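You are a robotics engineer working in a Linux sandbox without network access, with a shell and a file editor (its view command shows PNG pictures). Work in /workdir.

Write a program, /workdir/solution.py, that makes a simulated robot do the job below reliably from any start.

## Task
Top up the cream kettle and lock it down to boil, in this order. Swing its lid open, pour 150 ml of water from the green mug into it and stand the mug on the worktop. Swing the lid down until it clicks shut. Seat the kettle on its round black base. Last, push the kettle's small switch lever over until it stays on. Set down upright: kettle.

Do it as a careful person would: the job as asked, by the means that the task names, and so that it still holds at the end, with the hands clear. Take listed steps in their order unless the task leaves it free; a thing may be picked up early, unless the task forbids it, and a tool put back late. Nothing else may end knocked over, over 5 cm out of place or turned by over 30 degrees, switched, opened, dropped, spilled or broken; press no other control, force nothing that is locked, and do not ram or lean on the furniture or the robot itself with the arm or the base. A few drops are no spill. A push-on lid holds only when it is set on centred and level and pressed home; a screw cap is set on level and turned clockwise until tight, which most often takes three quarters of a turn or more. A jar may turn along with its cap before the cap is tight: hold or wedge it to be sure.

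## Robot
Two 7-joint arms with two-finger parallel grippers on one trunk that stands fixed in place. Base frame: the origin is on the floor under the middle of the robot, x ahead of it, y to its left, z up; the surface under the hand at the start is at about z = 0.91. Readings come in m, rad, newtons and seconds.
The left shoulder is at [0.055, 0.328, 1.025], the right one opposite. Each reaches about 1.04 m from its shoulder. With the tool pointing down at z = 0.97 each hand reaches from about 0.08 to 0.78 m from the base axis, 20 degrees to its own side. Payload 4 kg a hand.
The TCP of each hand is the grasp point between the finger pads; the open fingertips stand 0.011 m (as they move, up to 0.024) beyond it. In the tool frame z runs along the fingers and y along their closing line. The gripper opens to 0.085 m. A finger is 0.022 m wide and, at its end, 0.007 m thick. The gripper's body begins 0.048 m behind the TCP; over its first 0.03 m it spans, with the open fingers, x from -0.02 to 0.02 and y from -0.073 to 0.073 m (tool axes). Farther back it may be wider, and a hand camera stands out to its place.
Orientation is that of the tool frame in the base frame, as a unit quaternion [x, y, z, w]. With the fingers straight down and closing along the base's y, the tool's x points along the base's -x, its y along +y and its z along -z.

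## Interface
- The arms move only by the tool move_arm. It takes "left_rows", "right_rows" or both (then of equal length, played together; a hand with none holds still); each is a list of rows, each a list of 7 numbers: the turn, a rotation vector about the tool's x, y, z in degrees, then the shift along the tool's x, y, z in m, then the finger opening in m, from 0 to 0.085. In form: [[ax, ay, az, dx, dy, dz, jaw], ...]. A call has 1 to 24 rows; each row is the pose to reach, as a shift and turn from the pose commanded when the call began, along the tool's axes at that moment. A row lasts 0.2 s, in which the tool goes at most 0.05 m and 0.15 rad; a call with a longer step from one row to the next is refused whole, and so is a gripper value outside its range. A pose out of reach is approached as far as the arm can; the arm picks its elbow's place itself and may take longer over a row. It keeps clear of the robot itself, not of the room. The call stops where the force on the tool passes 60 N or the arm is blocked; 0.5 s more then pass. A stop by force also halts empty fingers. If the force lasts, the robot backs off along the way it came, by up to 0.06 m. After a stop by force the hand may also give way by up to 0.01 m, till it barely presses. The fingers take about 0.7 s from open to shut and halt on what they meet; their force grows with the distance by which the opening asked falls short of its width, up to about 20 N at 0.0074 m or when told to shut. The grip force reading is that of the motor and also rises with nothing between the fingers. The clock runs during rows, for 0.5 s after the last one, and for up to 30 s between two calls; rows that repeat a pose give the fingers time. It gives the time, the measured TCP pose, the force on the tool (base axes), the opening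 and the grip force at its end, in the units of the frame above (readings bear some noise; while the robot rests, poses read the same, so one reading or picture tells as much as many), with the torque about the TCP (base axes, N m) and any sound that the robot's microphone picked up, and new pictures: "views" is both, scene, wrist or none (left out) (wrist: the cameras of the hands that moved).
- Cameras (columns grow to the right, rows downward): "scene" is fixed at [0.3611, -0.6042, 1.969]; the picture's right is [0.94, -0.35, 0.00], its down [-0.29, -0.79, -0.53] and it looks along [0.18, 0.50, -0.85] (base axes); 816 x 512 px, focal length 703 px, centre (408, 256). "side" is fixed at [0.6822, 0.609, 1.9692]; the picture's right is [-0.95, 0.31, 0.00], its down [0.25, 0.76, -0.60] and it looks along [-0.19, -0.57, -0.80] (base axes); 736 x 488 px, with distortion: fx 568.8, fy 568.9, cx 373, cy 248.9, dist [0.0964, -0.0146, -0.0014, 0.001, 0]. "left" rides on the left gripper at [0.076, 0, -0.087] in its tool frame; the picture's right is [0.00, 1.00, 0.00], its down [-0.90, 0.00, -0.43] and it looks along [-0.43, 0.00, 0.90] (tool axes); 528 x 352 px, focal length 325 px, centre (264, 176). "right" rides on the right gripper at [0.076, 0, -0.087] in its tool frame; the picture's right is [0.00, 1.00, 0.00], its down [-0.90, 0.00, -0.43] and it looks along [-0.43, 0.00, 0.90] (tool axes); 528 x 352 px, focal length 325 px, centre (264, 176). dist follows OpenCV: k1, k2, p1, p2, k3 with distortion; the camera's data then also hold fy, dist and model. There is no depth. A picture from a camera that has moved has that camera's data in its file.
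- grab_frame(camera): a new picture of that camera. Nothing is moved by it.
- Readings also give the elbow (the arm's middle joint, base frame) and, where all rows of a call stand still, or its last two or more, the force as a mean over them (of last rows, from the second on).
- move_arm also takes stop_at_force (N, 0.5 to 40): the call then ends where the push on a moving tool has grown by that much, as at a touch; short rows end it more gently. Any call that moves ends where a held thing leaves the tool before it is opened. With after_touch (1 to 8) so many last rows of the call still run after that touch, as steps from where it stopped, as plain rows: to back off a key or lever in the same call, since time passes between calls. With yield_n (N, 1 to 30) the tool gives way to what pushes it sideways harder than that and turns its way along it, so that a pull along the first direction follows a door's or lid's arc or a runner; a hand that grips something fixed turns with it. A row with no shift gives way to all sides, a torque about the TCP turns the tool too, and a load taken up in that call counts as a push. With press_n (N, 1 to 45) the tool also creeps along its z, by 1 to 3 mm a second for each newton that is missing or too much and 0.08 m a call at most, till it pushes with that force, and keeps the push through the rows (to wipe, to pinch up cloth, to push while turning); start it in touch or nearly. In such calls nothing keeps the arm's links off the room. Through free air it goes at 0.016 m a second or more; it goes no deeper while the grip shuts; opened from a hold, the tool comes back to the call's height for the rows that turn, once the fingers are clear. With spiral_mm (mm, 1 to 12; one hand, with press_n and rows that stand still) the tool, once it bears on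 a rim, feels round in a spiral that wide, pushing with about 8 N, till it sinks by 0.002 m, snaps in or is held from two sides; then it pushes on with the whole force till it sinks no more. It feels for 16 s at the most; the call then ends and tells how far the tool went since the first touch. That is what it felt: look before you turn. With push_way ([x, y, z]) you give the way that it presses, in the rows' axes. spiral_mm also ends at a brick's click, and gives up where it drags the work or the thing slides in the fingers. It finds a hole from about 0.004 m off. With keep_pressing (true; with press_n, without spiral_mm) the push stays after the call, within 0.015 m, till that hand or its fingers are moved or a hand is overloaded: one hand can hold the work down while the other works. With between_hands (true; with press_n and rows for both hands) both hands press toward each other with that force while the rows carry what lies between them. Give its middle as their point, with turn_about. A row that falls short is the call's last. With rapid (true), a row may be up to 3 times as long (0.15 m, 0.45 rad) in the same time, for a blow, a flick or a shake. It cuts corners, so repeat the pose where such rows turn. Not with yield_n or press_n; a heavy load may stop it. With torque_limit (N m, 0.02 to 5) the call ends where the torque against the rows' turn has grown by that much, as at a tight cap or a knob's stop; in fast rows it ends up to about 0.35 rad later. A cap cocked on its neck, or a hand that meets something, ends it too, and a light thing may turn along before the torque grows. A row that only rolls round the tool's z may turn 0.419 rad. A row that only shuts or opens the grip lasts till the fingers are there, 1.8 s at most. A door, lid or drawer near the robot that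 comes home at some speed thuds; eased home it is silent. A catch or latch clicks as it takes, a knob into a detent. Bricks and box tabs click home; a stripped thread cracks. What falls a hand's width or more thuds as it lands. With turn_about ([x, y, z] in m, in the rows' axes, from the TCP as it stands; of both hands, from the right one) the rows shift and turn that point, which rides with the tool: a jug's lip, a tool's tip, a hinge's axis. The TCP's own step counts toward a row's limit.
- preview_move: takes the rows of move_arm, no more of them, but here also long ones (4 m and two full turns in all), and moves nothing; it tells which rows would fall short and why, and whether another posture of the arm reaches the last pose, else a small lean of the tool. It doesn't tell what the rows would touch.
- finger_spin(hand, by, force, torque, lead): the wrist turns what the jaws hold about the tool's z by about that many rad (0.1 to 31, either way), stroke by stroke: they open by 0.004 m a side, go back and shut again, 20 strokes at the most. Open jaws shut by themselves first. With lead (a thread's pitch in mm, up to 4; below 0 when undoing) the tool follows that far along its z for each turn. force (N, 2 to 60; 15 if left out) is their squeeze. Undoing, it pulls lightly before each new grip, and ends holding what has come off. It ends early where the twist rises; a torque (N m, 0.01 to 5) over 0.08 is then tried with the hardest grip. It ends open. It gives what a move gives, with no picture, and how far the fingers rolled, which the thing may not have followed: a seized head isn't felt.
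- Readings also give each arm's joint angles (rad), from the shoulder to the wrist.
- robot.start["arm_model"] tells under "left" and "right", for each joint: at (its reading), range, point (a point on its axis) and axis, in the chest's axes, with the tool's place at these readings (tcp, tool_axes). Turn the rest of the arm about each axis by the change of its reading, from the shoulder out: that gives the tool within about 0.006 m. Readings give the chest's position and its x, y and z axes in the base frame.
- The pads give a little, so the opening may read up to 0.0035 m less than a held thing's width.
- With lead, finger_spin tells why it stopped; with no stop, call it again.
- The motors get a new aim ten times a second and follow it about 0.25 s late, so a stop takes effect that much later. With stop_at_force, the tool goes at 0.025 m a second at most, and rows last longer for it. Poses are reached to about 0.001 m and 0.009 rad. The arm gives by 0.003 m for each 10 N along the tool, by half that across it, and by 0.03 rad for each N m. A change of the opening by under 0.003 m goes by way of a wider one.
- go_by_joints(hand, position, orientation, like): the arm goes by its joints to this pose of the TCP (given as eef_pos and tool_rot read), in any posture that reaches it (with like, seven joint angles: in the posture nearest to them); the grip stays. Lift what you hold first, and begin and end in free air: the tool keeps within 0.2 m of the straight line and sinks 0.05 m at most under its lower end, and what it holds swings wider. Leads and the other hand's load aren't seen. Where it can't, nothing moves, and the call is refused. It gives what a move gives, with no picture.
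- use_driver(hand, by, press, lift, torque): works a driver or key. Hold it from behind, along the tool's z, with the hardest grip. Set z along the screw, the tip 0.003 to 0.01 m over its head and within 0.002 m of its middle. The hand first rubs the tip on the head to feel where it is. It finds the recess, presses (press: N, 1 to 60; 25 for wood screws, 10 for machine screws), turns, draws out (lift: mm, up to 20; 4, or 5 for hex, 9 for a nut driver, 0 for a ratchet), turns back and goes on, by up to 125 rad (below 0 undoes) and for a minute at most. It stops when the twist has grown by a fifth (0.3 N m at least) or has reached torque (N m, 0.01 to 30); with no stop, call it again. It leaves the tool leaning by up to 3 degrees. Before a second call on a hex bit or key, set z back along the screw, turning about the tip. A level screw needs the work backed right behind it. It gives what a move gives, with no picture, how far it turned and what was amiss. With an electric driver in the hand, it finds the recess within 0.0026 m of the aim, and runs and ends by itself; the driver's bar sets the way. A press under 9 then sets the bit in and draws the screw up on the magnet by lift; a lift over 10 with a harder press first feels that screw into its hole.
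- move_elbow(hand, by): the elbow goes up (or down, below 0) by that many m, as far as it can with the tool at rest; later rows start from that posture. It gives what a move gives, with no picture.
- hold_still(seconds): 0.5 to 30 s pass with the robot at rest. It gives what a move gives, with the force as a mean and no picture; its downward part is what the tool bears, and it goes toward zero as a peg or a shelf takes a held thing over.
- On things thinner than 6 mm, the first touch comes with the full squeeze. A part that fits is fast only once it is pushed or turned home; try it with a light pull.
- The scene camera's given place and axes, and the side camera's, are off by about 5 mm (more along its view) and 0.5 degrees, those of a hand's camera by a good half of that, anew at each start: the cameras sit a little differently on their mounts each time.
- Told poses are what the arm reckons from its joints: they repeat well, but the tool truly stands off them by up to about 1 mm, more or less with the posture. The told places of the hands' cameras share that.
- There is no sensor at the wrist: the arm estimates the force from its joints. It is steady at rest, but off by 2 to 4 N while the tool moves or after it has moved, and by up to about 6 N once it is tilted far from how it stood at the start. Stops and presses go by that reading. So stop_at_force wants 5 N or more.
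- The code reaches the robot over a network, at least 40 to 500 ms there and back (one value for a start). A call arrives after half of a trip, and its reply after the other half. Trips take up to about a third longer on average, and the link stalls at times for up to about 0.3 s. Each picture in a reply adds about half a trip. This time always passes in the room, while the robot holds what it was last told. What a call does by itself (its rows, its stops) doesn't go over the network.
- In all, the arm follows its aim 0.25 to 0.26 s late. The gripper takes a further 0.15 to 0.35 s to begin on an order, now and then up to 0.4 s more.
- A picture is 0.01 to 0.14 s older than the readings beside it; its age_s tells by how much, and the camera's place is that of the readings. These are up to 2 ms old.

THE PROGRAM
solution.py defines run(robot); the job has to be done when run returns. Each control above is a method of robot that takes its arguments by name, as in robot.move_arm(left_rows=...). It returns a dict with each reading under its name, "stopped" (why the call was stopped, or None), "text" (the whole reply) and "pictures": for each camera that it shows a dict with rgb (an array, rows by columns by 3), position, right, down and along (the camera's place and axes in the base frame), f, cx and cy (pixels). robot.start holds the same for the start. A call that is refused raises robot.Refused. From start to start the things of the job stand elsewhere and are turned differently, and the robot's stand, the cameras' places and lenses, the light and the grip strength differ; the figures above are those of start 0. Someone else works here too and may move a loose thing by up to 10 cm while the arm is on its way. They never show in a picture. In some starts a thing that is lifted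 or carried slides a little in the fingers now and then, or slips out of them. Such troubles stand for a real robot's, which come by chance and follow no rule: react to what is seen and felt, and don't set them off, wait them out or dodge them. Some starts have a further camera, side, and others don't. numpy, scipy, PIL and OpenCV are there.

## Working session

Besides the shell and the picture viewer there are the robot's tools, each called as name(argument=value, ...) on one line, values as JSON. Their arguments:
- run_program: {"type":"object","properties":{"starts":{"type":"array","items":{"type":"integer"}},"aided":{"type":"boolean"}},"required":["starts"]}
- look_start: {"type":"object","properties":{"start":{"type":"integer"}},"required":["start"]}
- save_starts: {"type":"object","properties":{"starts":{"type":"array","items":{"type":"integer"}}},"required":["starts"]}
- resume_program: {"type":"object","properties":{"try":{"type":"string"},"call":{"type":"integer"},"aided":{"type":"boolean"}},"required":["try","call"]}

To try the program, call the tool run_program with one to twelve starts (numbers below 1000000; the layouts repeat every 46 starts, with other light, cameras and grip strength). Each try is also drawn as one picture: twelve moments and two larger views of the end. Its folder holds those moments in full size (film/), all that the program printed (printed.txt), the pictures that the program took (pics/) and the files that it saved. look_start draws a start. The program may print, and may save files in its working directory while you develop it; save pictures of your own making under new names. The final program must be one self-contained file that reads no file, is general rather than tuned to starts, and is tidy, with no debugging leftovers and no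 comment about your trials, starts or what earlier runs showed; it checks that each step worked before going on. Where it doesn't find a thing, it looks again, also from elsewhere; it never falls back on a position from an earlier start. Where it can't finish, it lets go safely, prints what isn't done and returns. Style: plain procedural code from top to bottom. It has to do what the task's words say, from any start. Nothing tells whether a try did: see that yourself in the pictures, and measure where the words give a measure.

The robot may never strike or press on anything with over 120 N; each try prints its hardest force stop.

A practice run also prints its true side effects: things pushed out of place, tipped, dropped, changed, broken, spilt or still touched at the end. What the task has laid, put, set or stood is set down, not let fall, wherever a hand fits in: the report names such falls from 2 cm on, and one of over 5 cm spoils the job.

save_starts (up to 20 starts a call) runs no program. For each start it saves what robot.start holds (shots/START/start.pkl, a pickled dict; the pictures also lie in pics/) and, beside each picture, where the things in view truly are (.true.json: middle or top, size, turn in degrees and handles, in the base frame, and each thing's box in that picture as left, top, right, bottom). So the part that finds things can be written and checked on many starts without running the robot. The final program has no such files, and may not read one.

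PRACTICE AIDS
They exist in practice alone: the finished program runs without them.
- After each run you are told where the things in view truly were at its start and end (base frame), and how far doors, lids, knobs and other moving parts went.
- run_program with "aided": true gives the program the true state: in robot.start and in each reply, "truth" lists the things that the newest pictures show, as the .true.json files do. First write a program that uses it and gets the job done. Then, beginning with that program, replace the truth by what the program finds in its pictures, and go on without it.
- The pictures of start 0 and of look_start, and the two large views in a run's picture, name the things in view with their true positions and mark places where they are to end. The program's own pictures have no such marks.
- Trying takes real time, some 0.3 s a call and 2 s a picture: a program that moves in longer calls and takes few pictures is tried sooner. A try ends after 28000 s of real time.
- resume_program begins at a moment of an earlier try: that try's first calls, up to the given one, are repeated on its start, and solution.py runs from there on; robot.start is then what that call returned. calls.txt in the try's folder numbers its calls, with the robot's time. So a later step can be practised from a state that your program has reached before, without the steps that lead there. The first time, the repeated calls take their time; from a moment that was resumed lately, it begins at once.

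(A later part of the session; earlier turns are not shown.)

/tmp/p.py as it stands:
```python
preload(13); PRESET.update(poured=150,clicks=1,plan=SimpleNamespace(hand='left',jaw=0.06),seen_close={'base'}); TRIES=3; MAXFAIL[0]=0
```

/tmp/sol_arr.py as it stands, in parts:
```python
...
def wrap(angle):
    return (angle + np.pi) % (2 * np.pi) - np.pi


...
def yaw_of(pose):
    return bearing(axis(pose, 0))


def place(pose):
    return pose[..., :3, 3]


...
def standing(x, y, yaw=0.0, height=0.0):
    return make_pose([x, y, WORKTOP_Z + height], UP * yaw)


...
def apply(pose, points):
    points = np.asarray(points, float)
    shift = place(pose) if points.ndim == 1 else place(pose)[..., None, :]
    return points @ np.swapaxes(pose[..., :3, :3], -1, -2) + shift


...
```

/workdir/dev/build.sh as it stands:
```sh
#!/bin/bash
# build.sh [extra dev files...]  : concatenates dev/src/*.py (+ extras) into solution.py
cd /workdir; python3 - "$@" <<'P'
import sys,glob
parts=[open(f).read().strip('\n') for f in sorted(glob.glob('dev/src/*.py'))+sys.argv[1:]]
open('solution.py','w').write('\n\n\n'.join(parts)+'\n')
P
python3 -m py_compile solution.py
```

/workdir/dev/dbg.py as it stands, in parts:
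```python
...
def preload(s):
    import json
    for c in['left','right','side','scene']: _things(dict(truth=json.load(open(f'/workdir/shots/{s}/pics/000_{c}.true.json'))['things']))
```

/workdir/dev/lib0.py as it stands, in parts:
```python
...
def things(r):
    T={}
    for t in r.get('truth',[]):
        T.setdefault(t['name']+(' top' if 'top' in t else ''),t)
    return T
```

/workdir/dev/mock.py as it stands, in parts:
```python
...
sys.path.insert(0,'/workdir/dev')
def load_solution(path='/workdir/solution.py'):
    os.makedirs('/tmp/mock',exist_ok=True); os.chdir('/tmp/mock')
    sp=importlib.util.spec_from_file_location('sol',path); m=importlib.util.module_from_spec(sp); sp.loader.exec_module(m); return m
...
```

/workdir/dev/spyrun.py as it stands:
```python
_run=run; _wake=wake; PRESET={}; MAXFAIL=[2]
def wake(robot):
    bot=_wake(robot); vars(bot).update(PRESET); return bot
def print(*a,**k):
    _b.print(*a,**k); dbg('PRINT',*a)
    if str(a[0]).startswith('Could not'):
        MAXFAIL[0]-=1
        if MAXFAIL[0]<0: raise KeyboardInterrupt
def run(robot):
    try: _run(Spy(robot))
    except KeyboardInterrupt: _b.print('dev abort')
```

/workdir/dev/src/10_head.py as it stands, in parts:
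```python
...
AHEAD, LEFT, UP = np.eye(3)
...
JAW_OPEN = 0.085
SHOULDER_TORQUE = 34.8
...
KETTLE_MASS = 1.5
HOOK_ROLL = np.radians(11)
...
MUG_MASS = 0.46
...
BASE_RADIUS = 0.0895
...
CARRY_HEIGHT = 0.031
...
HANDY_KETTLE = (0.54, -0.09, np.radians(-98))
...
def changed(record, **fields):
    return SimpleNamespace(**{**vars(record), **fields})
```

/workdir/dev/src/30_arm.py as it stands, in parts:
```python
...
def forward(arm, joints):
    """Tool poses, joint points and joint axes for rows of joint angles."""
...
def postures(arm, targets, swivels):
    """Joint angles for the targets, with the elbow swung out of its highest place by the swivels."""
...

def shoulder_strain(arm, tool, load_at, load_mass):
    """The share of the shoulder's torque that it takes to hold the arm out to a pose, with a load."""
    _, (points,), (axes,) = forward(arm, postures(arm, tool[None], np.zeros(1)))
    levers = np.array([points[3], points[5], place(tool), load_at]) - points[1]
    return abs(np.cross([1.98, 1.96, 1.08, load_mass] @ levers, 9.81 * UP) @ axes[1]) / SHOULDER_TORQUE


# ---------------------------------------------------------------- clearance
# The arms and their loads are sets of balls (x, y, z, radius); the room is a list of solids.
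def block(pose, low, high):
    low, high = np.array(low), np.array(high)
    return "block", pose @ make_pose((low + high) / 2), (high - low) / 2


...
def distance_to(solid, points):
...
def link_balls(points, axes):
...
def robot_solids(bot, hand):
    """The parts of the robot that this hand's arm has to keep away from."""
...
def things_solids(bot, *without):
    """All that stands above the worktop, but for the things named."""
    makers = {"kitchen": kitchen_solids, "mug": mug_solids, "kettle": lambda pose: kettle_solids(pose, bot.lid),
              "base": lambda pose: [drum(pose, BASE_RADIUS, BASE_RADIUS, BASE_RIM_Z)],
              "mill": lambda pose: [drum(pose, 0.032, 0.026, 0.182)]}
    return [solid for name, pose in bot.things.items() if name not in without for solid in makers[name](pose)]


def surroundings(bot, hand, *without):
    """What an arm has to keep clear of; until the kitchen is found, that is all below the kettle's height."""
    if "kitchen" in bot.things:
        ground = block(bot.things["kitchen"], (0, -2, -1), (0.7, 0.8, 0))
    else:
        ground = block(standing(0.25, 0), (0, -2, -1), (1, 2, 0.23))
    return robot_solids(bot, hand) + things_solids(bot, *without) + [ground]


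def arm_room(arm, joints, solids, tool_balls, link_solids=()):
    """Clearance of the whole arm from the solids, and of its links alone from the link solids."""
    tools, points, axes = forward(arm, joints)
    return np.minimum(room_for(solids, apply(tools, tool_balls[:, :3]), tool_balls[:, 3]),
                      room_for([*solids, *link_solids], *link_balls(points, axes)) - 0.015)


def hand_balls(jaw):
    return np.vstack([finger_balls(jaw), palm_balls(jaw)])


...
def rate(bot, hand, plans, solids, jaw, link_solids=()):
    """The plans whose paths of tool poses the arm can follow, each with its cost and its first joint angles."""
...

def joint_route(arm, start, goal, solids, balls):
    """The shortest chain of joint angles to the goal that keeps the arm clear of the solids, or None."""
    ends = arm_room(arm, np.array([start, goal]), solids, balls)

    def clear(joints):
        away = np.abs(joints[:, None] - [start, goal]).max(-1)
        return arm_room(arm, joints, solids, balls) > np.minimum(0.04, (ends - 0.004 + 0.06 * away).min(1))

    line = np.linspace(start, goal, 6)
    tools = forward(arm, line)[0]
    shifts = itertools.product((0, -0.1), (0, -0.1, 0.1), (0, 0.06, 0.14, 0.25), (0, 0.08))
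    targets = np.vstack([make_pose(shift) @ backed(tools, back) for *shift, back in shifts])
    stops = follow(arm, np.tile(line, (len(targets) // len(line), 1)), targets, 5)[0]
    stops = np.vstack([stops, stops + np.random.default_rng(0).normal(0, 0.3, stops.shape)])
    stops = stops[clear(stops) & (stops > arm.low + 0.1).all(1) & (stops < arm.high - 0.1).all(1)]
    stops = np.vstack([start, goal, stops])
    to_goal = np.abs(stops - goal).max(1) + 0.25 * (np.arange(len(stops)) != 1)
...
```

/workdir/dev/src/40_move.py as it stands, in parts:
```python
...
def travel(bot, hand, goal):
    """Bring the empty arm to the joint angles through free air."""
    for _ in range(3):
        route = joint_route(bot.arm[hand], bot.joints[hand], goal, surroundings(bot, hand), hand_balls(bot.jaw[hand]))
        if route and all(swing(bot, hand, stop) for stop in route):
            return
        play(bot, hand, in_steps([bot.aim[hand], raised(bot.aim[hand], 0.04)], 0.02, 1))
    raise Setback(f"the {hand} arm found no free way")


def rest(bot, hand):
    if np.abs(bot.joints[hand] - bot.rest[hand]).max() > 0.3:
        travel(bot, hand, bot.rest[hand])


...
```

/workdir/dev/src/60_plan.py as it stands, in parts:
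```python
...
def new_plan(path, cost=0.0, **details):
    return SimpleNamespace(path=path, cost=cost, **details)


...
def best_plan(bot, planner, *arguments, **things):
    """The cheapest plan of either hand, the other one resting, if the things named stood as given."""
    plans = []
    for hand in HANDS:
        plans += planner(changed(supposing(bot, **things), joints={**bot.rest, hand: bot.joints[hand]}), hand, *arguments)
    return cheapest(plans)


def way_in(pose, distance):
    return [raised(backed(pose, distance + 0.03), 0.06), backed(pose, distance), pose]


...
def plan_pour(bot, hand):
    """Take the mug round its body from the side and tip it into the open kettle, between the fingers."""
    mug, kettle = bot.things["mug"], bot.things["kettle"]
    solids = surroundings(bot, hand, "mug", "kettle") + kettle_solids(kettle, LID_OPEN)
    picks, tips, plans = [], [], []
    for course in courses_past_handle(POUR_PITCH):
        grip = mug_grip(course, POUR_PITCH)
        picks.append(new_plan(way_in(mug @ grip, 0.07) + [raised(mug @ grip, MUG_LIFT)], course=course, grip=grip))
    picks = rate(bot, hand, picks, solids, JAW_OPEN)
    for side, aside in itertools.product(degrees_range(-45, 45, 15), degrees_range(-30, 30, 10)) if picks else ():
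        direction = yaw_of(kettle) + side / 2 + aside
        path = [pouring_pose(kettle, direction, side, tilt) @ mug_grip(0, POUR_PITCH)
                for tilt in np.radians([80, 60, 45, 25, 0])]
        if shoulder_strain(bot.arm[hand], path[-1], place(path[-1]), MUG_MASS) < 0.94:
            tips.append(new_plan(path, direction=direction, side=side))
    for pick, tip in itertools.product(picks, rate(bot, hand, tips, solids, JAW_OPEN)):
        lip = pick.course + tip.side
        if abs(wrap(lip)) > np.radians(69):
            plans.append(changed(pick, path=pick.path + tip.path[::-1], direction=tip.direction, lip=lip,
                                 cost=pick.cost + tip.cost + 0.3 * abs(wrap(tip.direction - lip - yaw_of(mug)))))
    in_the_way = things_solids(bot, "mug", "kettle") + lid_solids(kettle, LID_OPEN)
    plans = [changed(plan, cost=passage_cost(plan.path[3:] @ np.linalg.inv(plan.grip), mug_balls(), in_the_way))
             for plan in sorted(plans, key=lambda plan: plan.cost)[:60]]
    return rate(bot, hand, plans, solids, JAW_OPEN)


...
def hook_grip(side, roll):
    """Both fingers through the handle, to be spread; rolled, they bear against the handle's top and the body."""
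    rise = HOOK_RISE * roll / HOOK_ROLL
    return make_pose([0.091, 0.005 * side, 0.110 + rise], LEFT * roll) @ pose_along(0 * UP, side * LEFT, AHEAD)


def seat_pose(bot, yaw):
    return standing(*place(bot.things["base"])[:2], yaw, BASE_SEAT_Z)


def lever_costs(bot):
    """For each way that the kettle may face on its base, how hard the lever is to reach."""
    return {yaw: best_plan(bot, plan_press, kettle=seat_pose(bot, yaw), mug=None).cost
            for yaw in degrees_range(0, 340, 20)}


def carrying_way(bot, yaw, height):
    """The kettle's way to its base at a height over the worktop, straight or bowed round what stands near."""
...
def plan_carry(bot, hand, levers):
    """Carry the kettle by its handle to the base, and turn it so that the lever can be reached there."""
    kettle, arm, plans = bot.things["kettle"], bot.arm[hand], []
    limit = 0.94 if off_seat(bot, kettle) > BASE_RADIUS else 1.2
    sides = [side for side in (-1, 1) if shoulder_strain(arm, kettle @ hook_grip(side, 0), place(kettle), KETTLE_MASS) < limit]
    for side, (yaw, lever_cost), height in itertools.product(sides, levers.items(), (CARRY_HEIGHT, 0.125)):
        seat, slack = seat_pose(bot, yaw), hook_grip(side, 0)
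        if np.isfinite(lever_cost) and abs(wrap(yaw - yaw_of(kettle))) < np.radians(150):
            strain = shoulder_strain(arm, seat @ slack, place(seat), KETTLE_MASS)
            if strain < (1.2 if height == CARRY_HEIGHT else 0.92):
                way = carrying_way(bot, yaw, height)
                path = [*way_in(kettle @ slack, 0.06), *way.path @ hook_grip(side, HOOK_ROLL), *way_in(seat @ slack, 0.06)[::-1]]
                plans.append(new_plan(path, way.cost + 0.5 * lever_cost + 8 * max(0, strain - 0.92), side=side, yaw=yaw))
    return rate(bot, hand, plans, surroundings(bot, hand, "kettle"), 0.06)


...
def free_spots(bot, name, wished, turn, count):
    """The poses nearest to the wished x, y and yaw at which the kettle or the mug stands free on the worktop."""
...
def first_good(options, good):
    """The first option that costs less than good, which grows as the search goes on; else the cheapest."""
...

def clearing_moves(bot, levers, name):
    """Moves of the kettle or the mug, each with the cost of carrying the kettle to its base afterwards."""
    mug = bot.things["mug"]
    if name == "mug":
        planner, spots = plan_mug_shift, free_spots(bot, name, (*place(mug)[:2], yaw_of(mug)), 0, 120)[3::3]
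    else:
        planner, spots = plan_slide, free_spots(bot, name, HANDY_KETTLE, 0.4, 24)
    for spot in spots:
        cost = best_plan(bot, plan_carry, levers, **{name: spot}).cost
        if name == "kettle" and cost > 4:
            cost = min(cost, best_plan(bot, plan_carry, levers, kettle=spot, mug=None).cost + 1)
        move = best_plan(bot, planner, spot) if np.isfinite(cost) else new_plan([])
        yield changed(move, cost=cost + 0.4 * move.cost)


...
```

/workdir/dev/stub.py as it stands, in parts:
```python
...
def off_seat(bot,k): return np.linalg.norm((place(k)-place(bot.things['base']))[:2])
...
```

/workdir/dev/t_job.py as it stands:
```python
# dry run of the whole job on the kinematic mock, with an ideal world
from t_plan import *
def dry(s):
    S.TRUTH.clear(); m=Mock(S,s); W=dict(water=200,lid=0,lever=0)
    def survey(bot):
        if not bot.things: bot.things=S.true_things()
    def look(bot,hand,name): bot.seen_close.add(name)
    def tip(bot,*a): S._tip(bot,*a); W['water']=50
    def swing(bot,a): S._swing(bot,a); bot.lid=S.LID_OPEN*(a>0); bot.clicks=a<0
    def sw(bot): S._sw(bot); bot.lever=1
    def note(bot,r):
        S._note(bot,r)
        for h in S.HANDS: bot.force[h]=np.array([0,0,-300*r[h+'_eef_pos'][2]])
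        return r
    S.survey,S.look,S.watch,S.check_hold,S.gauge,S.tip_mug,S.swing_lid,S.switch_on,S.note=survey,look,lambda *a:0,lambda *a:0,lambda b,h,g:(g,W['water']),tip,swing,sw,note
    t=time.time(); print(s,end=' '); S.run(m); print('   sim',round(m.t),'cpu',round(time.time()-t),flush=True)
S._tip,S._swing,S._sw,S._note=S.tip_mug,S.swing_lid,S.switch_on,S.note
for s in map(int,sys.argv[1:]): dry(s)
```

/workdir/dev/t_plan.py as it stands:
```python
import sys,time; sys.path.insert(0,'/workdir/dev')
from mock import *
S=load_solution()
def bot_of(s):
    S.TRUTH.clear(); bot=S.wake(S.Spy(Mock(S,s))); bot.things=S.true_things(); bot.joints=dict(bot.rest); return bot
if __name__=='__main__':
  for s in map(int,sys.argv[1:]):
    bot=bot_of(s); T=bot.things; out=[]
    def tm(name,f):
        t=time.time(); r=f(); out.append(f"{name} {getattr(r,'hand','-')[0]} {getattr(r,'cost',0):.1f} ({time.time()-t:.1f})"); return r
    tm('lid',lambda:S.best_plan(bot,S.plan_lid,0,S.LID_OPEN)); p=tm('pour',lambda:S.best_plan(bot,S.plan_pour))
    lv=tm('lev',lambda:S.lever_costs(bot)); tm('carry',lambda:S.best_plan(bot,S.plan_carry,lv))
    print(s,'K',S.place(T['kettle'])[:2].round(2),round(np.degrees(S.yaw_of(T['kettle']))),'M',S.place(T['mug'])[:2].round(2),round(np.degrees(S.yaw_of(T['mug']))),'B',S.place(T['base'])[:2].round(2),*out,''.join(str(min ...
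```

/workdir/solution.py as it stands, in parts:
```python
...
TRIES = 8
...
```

```bash
cd /workdir; python3 - <<'P'
f='/workdir/dev/src/30_arm.py'; s=open(f).read()
a=s.index('def shoulder_strain'); b=s.index('# ---------------------------------------------------------------- clearance')
s=s[:a]+'''def shoulder_strain(arm, loads, grip, mass):
    """The share of the shoulder's torque that it takes to hold a thing at each of the poses."""
    tools, points, axes = forward(arm, postures(arm, loads @ grip, np.zeros(len(loads))))
    levers = np.stack([points[:, 3], points[:, 5], place(tools), place(np.array(loads))], -1) - points[:, 1, :, None]
    moments = np.cross(levers @ [1.98, 1.96, 1.08, mass], 9.81 * UP)
    return np.abs((moments * axes[:, 1]).sum(1)) / SHOULDER_TORQUE


'''+s[b:]
open(f,'w').write(s)
f='/workdir/dev/src/60_plan.py'; s=open(f).read()
a=s.index('    kettle, arm, plans = bot.things["kettle"], bot.arm[hand], []'); b=s.index('    return rate(bot, hand, plans, surroundings(bot, hand, "kettle"), 0.06)')
s=s[:a]+'''    kettle, plans = bot.things["kettle"], []
    yaws = [yaw for yaw in levers if np.isfinite(levers[yaw]) and abs(wrap(yaw - yaw_of(kettle))) < np.radians(150)]
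    seats = [seat_pose(bot, yaw) for yaw in yaws]
    for side in (-1, 1):
        slack, bearing_grip = hook_grip(side, 0), hook_grip(side, HOOK_ROLL)
        lifting, *strains = shoulder_strain(bot.arm[hand], [kettle, *seats], slack, KETTLE_MASS)
        if lifting > 0.94 and off_seat(bot, kettle) > BASE_RADIUS:
            continue
        for yaw, seat, strain in zip(yaws, seats, strains):
            for height in [height for height, limit in ((CARRY_HEIGHT, 1.2), (0.125, 0.92)) if strain < limit]:
                way = carrying_way(bot, yaw, height)
                path = [*way_in(kettle @ slack, 0.06), *way.path @ bearing_grip, *way_in(seat @ slack, 0.06)[::-1]]
                plans.append(new_plan(path, way.cost + 0.5 * levers[yaw] + 8 * max(0, strain - 0.92), side=side, yaw=yaw))
'''+s[b:]
s=s.replace('''        if shoulder_strain(bot.arm[hand], path[-1], place(path[-1]), MUG_MASS) < 0.94:
            tips.append(new_plan(path, direction=direction, side=side))''','''        tips.append(new_plan(path, direction=direction, side=side))''')
s=s.replace('''    for pick, tip in itertools.product(picks, rate(bot, hand, tips, solids, JAW_OPEN)):''','''    tips = [tip for tip in rate(bot, hand, tips, solids, JAW_OPEN)
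            if shoulder_strain(bot.arm[hand], tip.path, np.eye(4), MUG_MASS).max() < 0.95]
    for pick, tip in itertools.product(picks, tips):''')
a=s.index('def clearing_moves')
s=s[:a]+'''def slides_for_carrying(bot, levers):
    """Slides of the kettle, each with the cost of carrying it to its base afterwards."""
    for spot in free_spots(bot, "kettle", HANDY_KETTLE, 0.4, 24):
        cost = best_plan(bot, plan_carry, levers, kettle=spot, mug=None).cost
        if np.isfinite(cost):
            hindrance = min(best_plan(bot, plan_carry, levers, kettle=spot).cost - cost, 2)
            slide = best_plan(bot, plan_slide, spot)
            yield changed(slide, cost=cost + 0.4 * (hindrance + slide.cost))


def shifts_for_carrying(bot, levers):
    """Shifts of the mug, each with the cost of carrying the kettle to its base afterwards."""
    mug = bot.things["mug"]
    for spot in free_spots(bot, "mug", (*place(mug)[:2], yaw_of(mug)), 0, 120)[3::3]:
        cost = best_plan(bot, plan_carry, levers, mug=spot).cost
        if np.isfinite(cost):
            shift = best_plan(bot, plan_mug_shift, spot)
            yield changed(shift, cost=cost + 0.4 * shift.cost)


def move_before_carrying(bot):
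    """The next move of the kettle or the mug that the carrying calls for, or None."""
    levers = lever_costs(bot)
    at_once, unhindered = (best_plan(bot, plan_carry, levers, mug=mug).cost for mug in (bot.things["mug"], None))
    if unhindered > 4:
        slide = first_good(slides_for_carrying(bot, levers), 3.6)
        if slide.cost < unhindered - 0.3:
            return slide
    if at_once > max(4, unhindered + 1):
        shift = first_good(shifts_for_carrying(bot, levers), unhindered + 0.9)
        if shift.cost < at_once:
            return shift
    return None
'''
open(f,'w').write(s)
P
dev/build.sh dev/dbg.py dev/stub.py dev/spyrun.py /tmp/p.py; cd dev; export OMP_NUM_THREADS=1 OPENBLAS_NUM_THREADS=1; (timeout 570 python3 t_arr.py 25 12 13 3 > /tmp/a0.txt 2>&1 &  timeout 570 python3 t_arr.py 18 4 > /tmp/a1.txt 2>&1; wait); cat /tmp/a0.txt /tmp/a1.txt | sort -n
```

```text
3 K(0.49,-0.14,-86) M(0.51,0.10,154) B(0.86,0.25) Ml7.3 lid r1.0 pour r3.3 shut r1.0 Kr3.6(0.54,-0.09,-98) carry l3.6 press l0.8 14s
4 K(0.52,-0.25,66) M(0.59,0.25,-121) B(0.83,0.06) Ml8.0 Kr3.7 Kr2.4 lid r1.0 pour r3.5 shut r1.0 carry l3.1 press r0.5 46s
12 K(0.53,-0.13,-79) M(0.55,0.07,37) B(0.90,0.15) lid r1.1 pour r3.3 shut r1.0 Kr5.6(0.54,-0.14,-121) carry l6.0 press l0.5 19s
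13 K(0.62,-0.27,-111) M(0.46,0.21,132) B(0.64,0.00) Mr7.4 lid r1.0 pour r3.4 shut r1.0 Kr2.8(0.49,-0.14,-121) carry l2.3 press r0.7 21s
18 K(0.81,-0.24,171) M(0.54,0.01,79) B(0.81,0.08) Kr2.8 lid r1.2 pour l3.7 shut r1.3 Kr6.0(0.65,-0.09,-121) Ml6.0(0.37,-0.26,79) carry l4.7 press r0.6 60s
25 K(0.50,-0.21,-67) M(0.44,0.27,15) B(0.91,0.08) Mr6.9 lid r1.0 pour r3.1 shut r1.1 Kr6.9(0.54,-0.14,-121) Ml6.4(0.70,0.23,40) carry l6.1 press l0.6 28s
```

resume_program(try="013_start13", call=115, aided=true)

```text
start 13: the program ran to its end; ended at 343 s after 19 calls; force stops 0; side effects: none; picture: runs/017_start13/film.png
truly, at the start (base frame, m): kettle lid middle [0.623, -0.276, 1.109], turned to -0.0 degrees (shut 0.0, open 82.0); mug middle [0.447, 0.22, 0.957], turned 132.0 degrees; kettle middle [0.613, -0.302, 1.008], turned -111.0 degrees; left kitchen unit worktop top [0.588, -0.097, 0.91], turned -90.0 degrees; kettle base top [0.642, 0.0, 0.927], turned -64.0 degrees; kettle switch middle [0.514, -0.29, 0.932], turned to -0.0 degrees (shut 0.0, open 14.0); microwave power dial middle [0.41, 0.427, 1.044], turned to 180.0 degrees (shut 0.0, open 180.0); microwave timer dial middle [0.41, 0.427, 0.947], turned to 0.0 degrees (shut 0.0, open 300.0); microwave door middle [0.438, 0.656, 0.991], turned to 0.0 degrees (shut 0.0, open 100.0)
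truly, at the end (base frame, m): kettle lid middle [0.484, -0.149, 1.109], turned to -0.0 degrees (shut 0.0, open 82.0); mug middle [0.544, 0.192, 0.957], turned 39.0 degrees; kettle middle [0.469, -0.173, 1.008], turned -122.0 degrees; left kitchen unit worktop top [0.588, -0.097, 0.91], turned -90.0 degrees; kettle base top [0.642, 0.0, 0.927], turned -64.0 degrees; kettle switch middle [0.374, -0.142, 0.932], turned to 0.0 degrees (shut 0.0, open 14.0); microwave power dial middle [0.41, 0.427, 1.044], turned to 180.0 degrees (shut 0.0, open 180.0)
truly, parts that move: kettle lid turns from 0 (shut) to 82 (open) degrees: -0 at the start, -0 to -0 on the way, -0 at the end; kettle switch turns from 0 (shut) to 14 (open) degrees: -0 at the start, -0 to -0 on the way, 0 at the end; microwave power dial turns from 0 (shut) to 180 (open) degrees: 180 at the start, 180 to 180 on the way, 180 at the end; microwave timer dial turns from 0 (shut) to 300 (open) degrees: 0 at the start, 0 to 0 on the way, 0 at the end; microwave door turns from 0 (shut) to 100 (open) degrees: 0 at the start, 0 to 0 on the way, 0 at the end
Could not seat the kettle: the left arm found no free way
dev abort
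```

```bash
cd /workdir; cat > dev/lg.sh <<'E'
#!/bin/bash
# lg.sh [run dir] [width]: compact log without travel
d=${1:-$(ls -d /workdir/runs/* | tail -1)}
sed -e 's/ q \[[^]]*\]//; s/ T \[[^]]*\]//; s/; the commanded pose is now the measured one//' $d/log.txt | tr -s ' ' | sed -z 's/\n K / K /g' | grep -v " go swing.* dq 0\.[01][0-9]*$" | cut -c1-${2:-230}
E
dev/lg.sh "" 200 | sed 's/ M \[.*//'
```

```text
 #1 280.1 (2) mo set_jaw<let_go l [0.5973, -0.3586, 1.0198] F [-1.38, -0.06, 0.14] w 0.0601 0.1
 #2 282.8 (6) mo let_go<stand_back l [0.5125, -0.3278, 1.0796] F [1.4, -0.2, 0.3] w 0.0601 0.0
 #4 291.9 (17) go swing<swing l [0.407, 0.4405, 1.3415] F [-0.7, -1.5, 0.5] w 0.0601 0.1 dq 0.04 K [ 0.6331 -0.2633 0.91 ] ypr [-117.1 0. 0. ] lid -0.0 sw 0.0
 #5 296.4 (25) mo set_jaw<begin r [0.4066, -0.4402, 1.3416] F [-1.22, -1.09, 3.16] w 0.0503 0.0
 #6 301.0 (30) go swing<begin r [0.5572, -0.3454, 1.2338] F [-2.4, 0.1, 1.6] w 0.0503 0.0 dq 0.02 K [ 0.6331 -0.2633 0.91 ] ypr [-117.1 0. 0. ] lid -0.0 sw 0.0
 #8 306.0 (37) mo feel<reach r [0.5686, -0.3456, 1.146] F [-2.4, -0.7, 3.1] w 0.0503 0.1 K [ 0.6331 -0.2633 0.91 ] ypr [-117.1 0. 0. ] lid -0.0 sw 0.0
 #10 309.7 (43) mo feel<reach r [0.5915, -0.3455, 1.0906] F [-3.7, -0.8, 3.4] w 0.0503 0.1
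 #11 311.9 (46) mo set_jaw<pinch r [0.5911, -0.3456, 1.0908] F [-3.57, -0.96, 3.32] w 0.0242 30.2
 #12 316.7 (56) mo slide_kettle<rearrange r [0.4377, -0.2242, 1.0906] F [3.2, -2.9, 2.3] w 0.0242 29.8
 #13 318.1 (58) mo set_jaw<let_go r [0.4377, -0.2242, 1.0906] F [2.41, -2.36, 2.54] w 0.0507 0.1
 #14 320.9 (62) mo let_go<stand_back r [0.4036, -0.2213, 1.2339] F [0.6, -0.3, 0.4] w 0.0507 0.1
 #15 326.1 (68) go swing<rest r [0.4067, -0.4402, 1.3414] F [-1.6, -0.2, 2.8] w 0.0507 0.1 dq 0.04 K [ 0.4853 -0.1458 0.91 ] ypr [-121.6 0. 0. ] lid -0.0 sw 0.0
 #16 330.9 (76) mo set_jaw<begin l [0.407, 0.4406, 1.3416] F [1.47, 0.37, 0.65] w 0.0601 0.1
 #17 335.2 (83) mo begin<reach l [0.407, 0.4406, 1.3817] F [2.0, -0.1, -1.3] w 0.0601 0.1
 #18 339.3 (90) mo begin<reach l [0.4069, 0.4404, 1.4216] F [1.4, 0.2, -2.0] w 0.0601 0.1
 #19 343.3 (97) mo begin<reach l [0.4073, 0.4397, 1.4618] F [0.6, 0.2, -1.2] w 0.0601 0.0
PRINT Could not seat the kettle: the left arm found no free way
```

```bash
cd /workdir; dev/build.sh dev/dbg.py dev/stub.py dev/spyrun.py; cd dev; cat > t_r.py <<'E'
from t_arr import *
bot=bot_of(13); T=bot.things; T['kettle']=S.standing(0.4853,-0.1458,np.radians(-121.6)); T['mug']=S.standing(0.53,0.18,0.7)
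p=S.best_plan(bot,S.plan_carry,S.lever_costs(bot)); h=p.hand; arm=bot.arm[h]; so=S.surroundings(bot,h); B=S.hand_balls(0.06)
print(p.joints.round(2),bot.rest[h].round(2),S.place(p.path[0]))
L=np.linspace(bot.rest[h],p.joints,12); t,pt,a=S.forward(arm,L); lc,lr=S.link_balls(pt,a)
for i in range(12):
    C=np.vstack([S.apply(t[i],B[:,:3]),lc[i]]); R=np.r_[B[:,3],lr+0.015]; d=np.array([S.distance_to(x,C)-R for x in so]); k,j=np.unravel_index(d.argmin(),d.shape); print(round(d.min(),3),k,j-len(B),S.place(t[i]).round(2))
t=time.time(); print(S.joint_route(arm,bot.rest[h],p.joints,so,B),time.time()-t)
E
OMP_NUM_THREADS=1 python3 t_r.py
```

```text
[ 1.45  0.59  0.    2.18 -0.93 -1.34  1.87] [ 1.24 -0.65  1.45  1.28 -0.48  1.59  1.25] [ 0.3652 -0.1788  1.08  ]
0.102 0 0 [0.41 0.44 1.34]
0.102 0 0 [0.46 0.36 1.37]
0.103 0 0 [0.51 0.26 1.39]
0.103 0 0 [0.54 0.17 1.4 ]
0.103 0 0 [0.55 0.08 1.38]
0.103 0 0 [ 0.55 -0.01  1.35]
0.103 0 0 [ 0.54 -0.08  1.31]
0.075 12 -18 [ 0.52 -0.13  1.26]
0.035 11 -18 [ 0.49 -0.16  1.21]
0.003 9 -18 [ 0.45 -0.18  1.16]
0.011 9 -20 [ 0.41 -0.19  1.11]
0.026 3 3 [ 0.37 -0.18  1.08]
None 3.004108190536499
```

```bash
cd /workdir; python3 - <<'P'
f='/workdir/dev/src/30_arm.py'; s=open(f).read()
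a=s.index('def joint_route'); b=s.index('    line = np.linspace(start, goal, 6)')
s=s[:a]+'''def joint_route(bot, hand, goal, margin):
    """The shortest chain of joint angles to the goal that keeps a margin from all things, or None."""
    arm, start, balls = bot.arm[hand], bot.joints[hand], hand_balls(bot.jaw[hand])
    own, others = robot_solids(bot, hand), things_solids(bot) + [ground_solid(bot)]

    def room(joints):
        return np.minimum(arm_room(arm, joints, own, balls) + 0.025, arm_room(arm, joints, others, balls))

    def clear(joints):
        away = np.abs(joints[:, None] - [start, goal]).max(-1)
        return room(joints) > np.minimum(margin, (ends - 0.004 + 0.06 * away).min(1))

    ends = room(np.array([start, goal]))
'''+s[b:]
a=s.index('def surroundings'); b=s.index('def arm_room')
s=s[:a]+'''def ground_solid(bot):
    """The kitchen units; until they are found, all that lies below the kettle's height."""
    if "kitchen" in bot.things:
        return block(bot.things["kitchen"], (0, -2, -1), (0.7, 0.8, 0))
    return block(standing(0.25, 0), (0, -2, -1), (1, 2, 0.23))


def surroundings(bot, hand, *without):
    return robot_solids(bot, hand) + things_solids(bot, *without) + [ground_solid(bot)]


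'''+s[b:]
open(f,'w').write(s)
f='/workdir/dev/src/40_move.py'; s=open(f).read()
s=s.replace('''    for _ in range(3):
        route = joint_route(bot.arm[hand], bot.joints[hand], goal, surroundings(bot, hand), hand_balls(bot.jaw[hand]))
''','''    for margin in (0.04, 0.03, 0.025):
        route = joint_route(bot, hand, goal, margin)
''')
open(f,'w').write(s)
P
dev/build.sh dev/dbg.py dev/stub.py dev/spyrun.py; cd dev; sed -i 's/    t=time.time(); print(s,end/    S.MAXFAIL[0]=1; t=time.time(); print(s,end/' t_job.py; sed -i "s#def load_solution(path='/workdir/solution.py'):#def load_solution(path=os.environ.get('SOL','/workdir/solution.py')):#" mock.py; cp ../solution.py /tmp/sol_job.py; export OMP_NUM_THREADS=1 OPENBLAS_NUM_THREADS=1; (SOL=/tmp/sol_job.py nohup nice python3 t_job.py 13 $(seq 0 35) > /tmp/j0.txt 2>&1 &) ; cd ..; cat > /tmp/p.py <<'E'
preload(13); PRESET.update(poured=150,clicks=1,seen_close={'base'}); TRIES=3; MAXFAIL[0]=0
E
dev/build.sh dev/dbg.py dev/stub.py dev/spyrun.py /tmp/p.py; grep "326.1" runs/017*/calls.txt; sleep 40; cat /tmp/j0.txt
```

```text
130 326.1 s go_by_joints
13 Done, with 150 ml poured.
   sim 212 cpu 25
```

```bash
cd /workdir; ls; ls dev dev/src; wc -l dev/src/*.py; cat /tmp/j0.txt | tail -50; ps aux | grep python | head
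```

```text
__pycache__
dev
pics
runs
shots
solution.py
start0
view
dev:
__pycache__
build.sh
cam.py
dbg.py
e1.py
e2.py
e3.py
e4.py
e5.py
e6.py
e7.py
kin0.py
level.py
lg.sh
lib0.py
mock.py
mont.py
nopour.py
quiet.py
spyrun.py
src
stub.py
summ.py
t_arr.py
t_c.py
t_job.py
t_map.py
t_plan.py
t_plug.py
t_r.py
t_slide.py
t_tq.py
t_tq2.py

dev/src:
10_head.py
20_geom.py
30_arm.py
40_move.py
60_plan.py
70_job.py
   72 dev/src/10_head.py
  101 dev/src/20_geom.py
  331 dev/src/30_arm.py
  112 dev/src/40_move.py
  319 dev/src/60_plan.py
  263 dev/src/70_job.py
 1198 total
13 Done, with 150 ml poured.
   sim 212 cpu 25
0 Done, with 150 ml poured.
   sim 204 cpu 44
1 Done, with 150 ml poured.
   sim 207 cpu 37
2 Done, with 150 ml poured.
   sim 209 cpu 26
3 Done, with 150 ml poured.
   sim 204 cpu 22
agent     4206  0.0  0.0   4320  2624 ?        S    17:30   0:00 grep python
```

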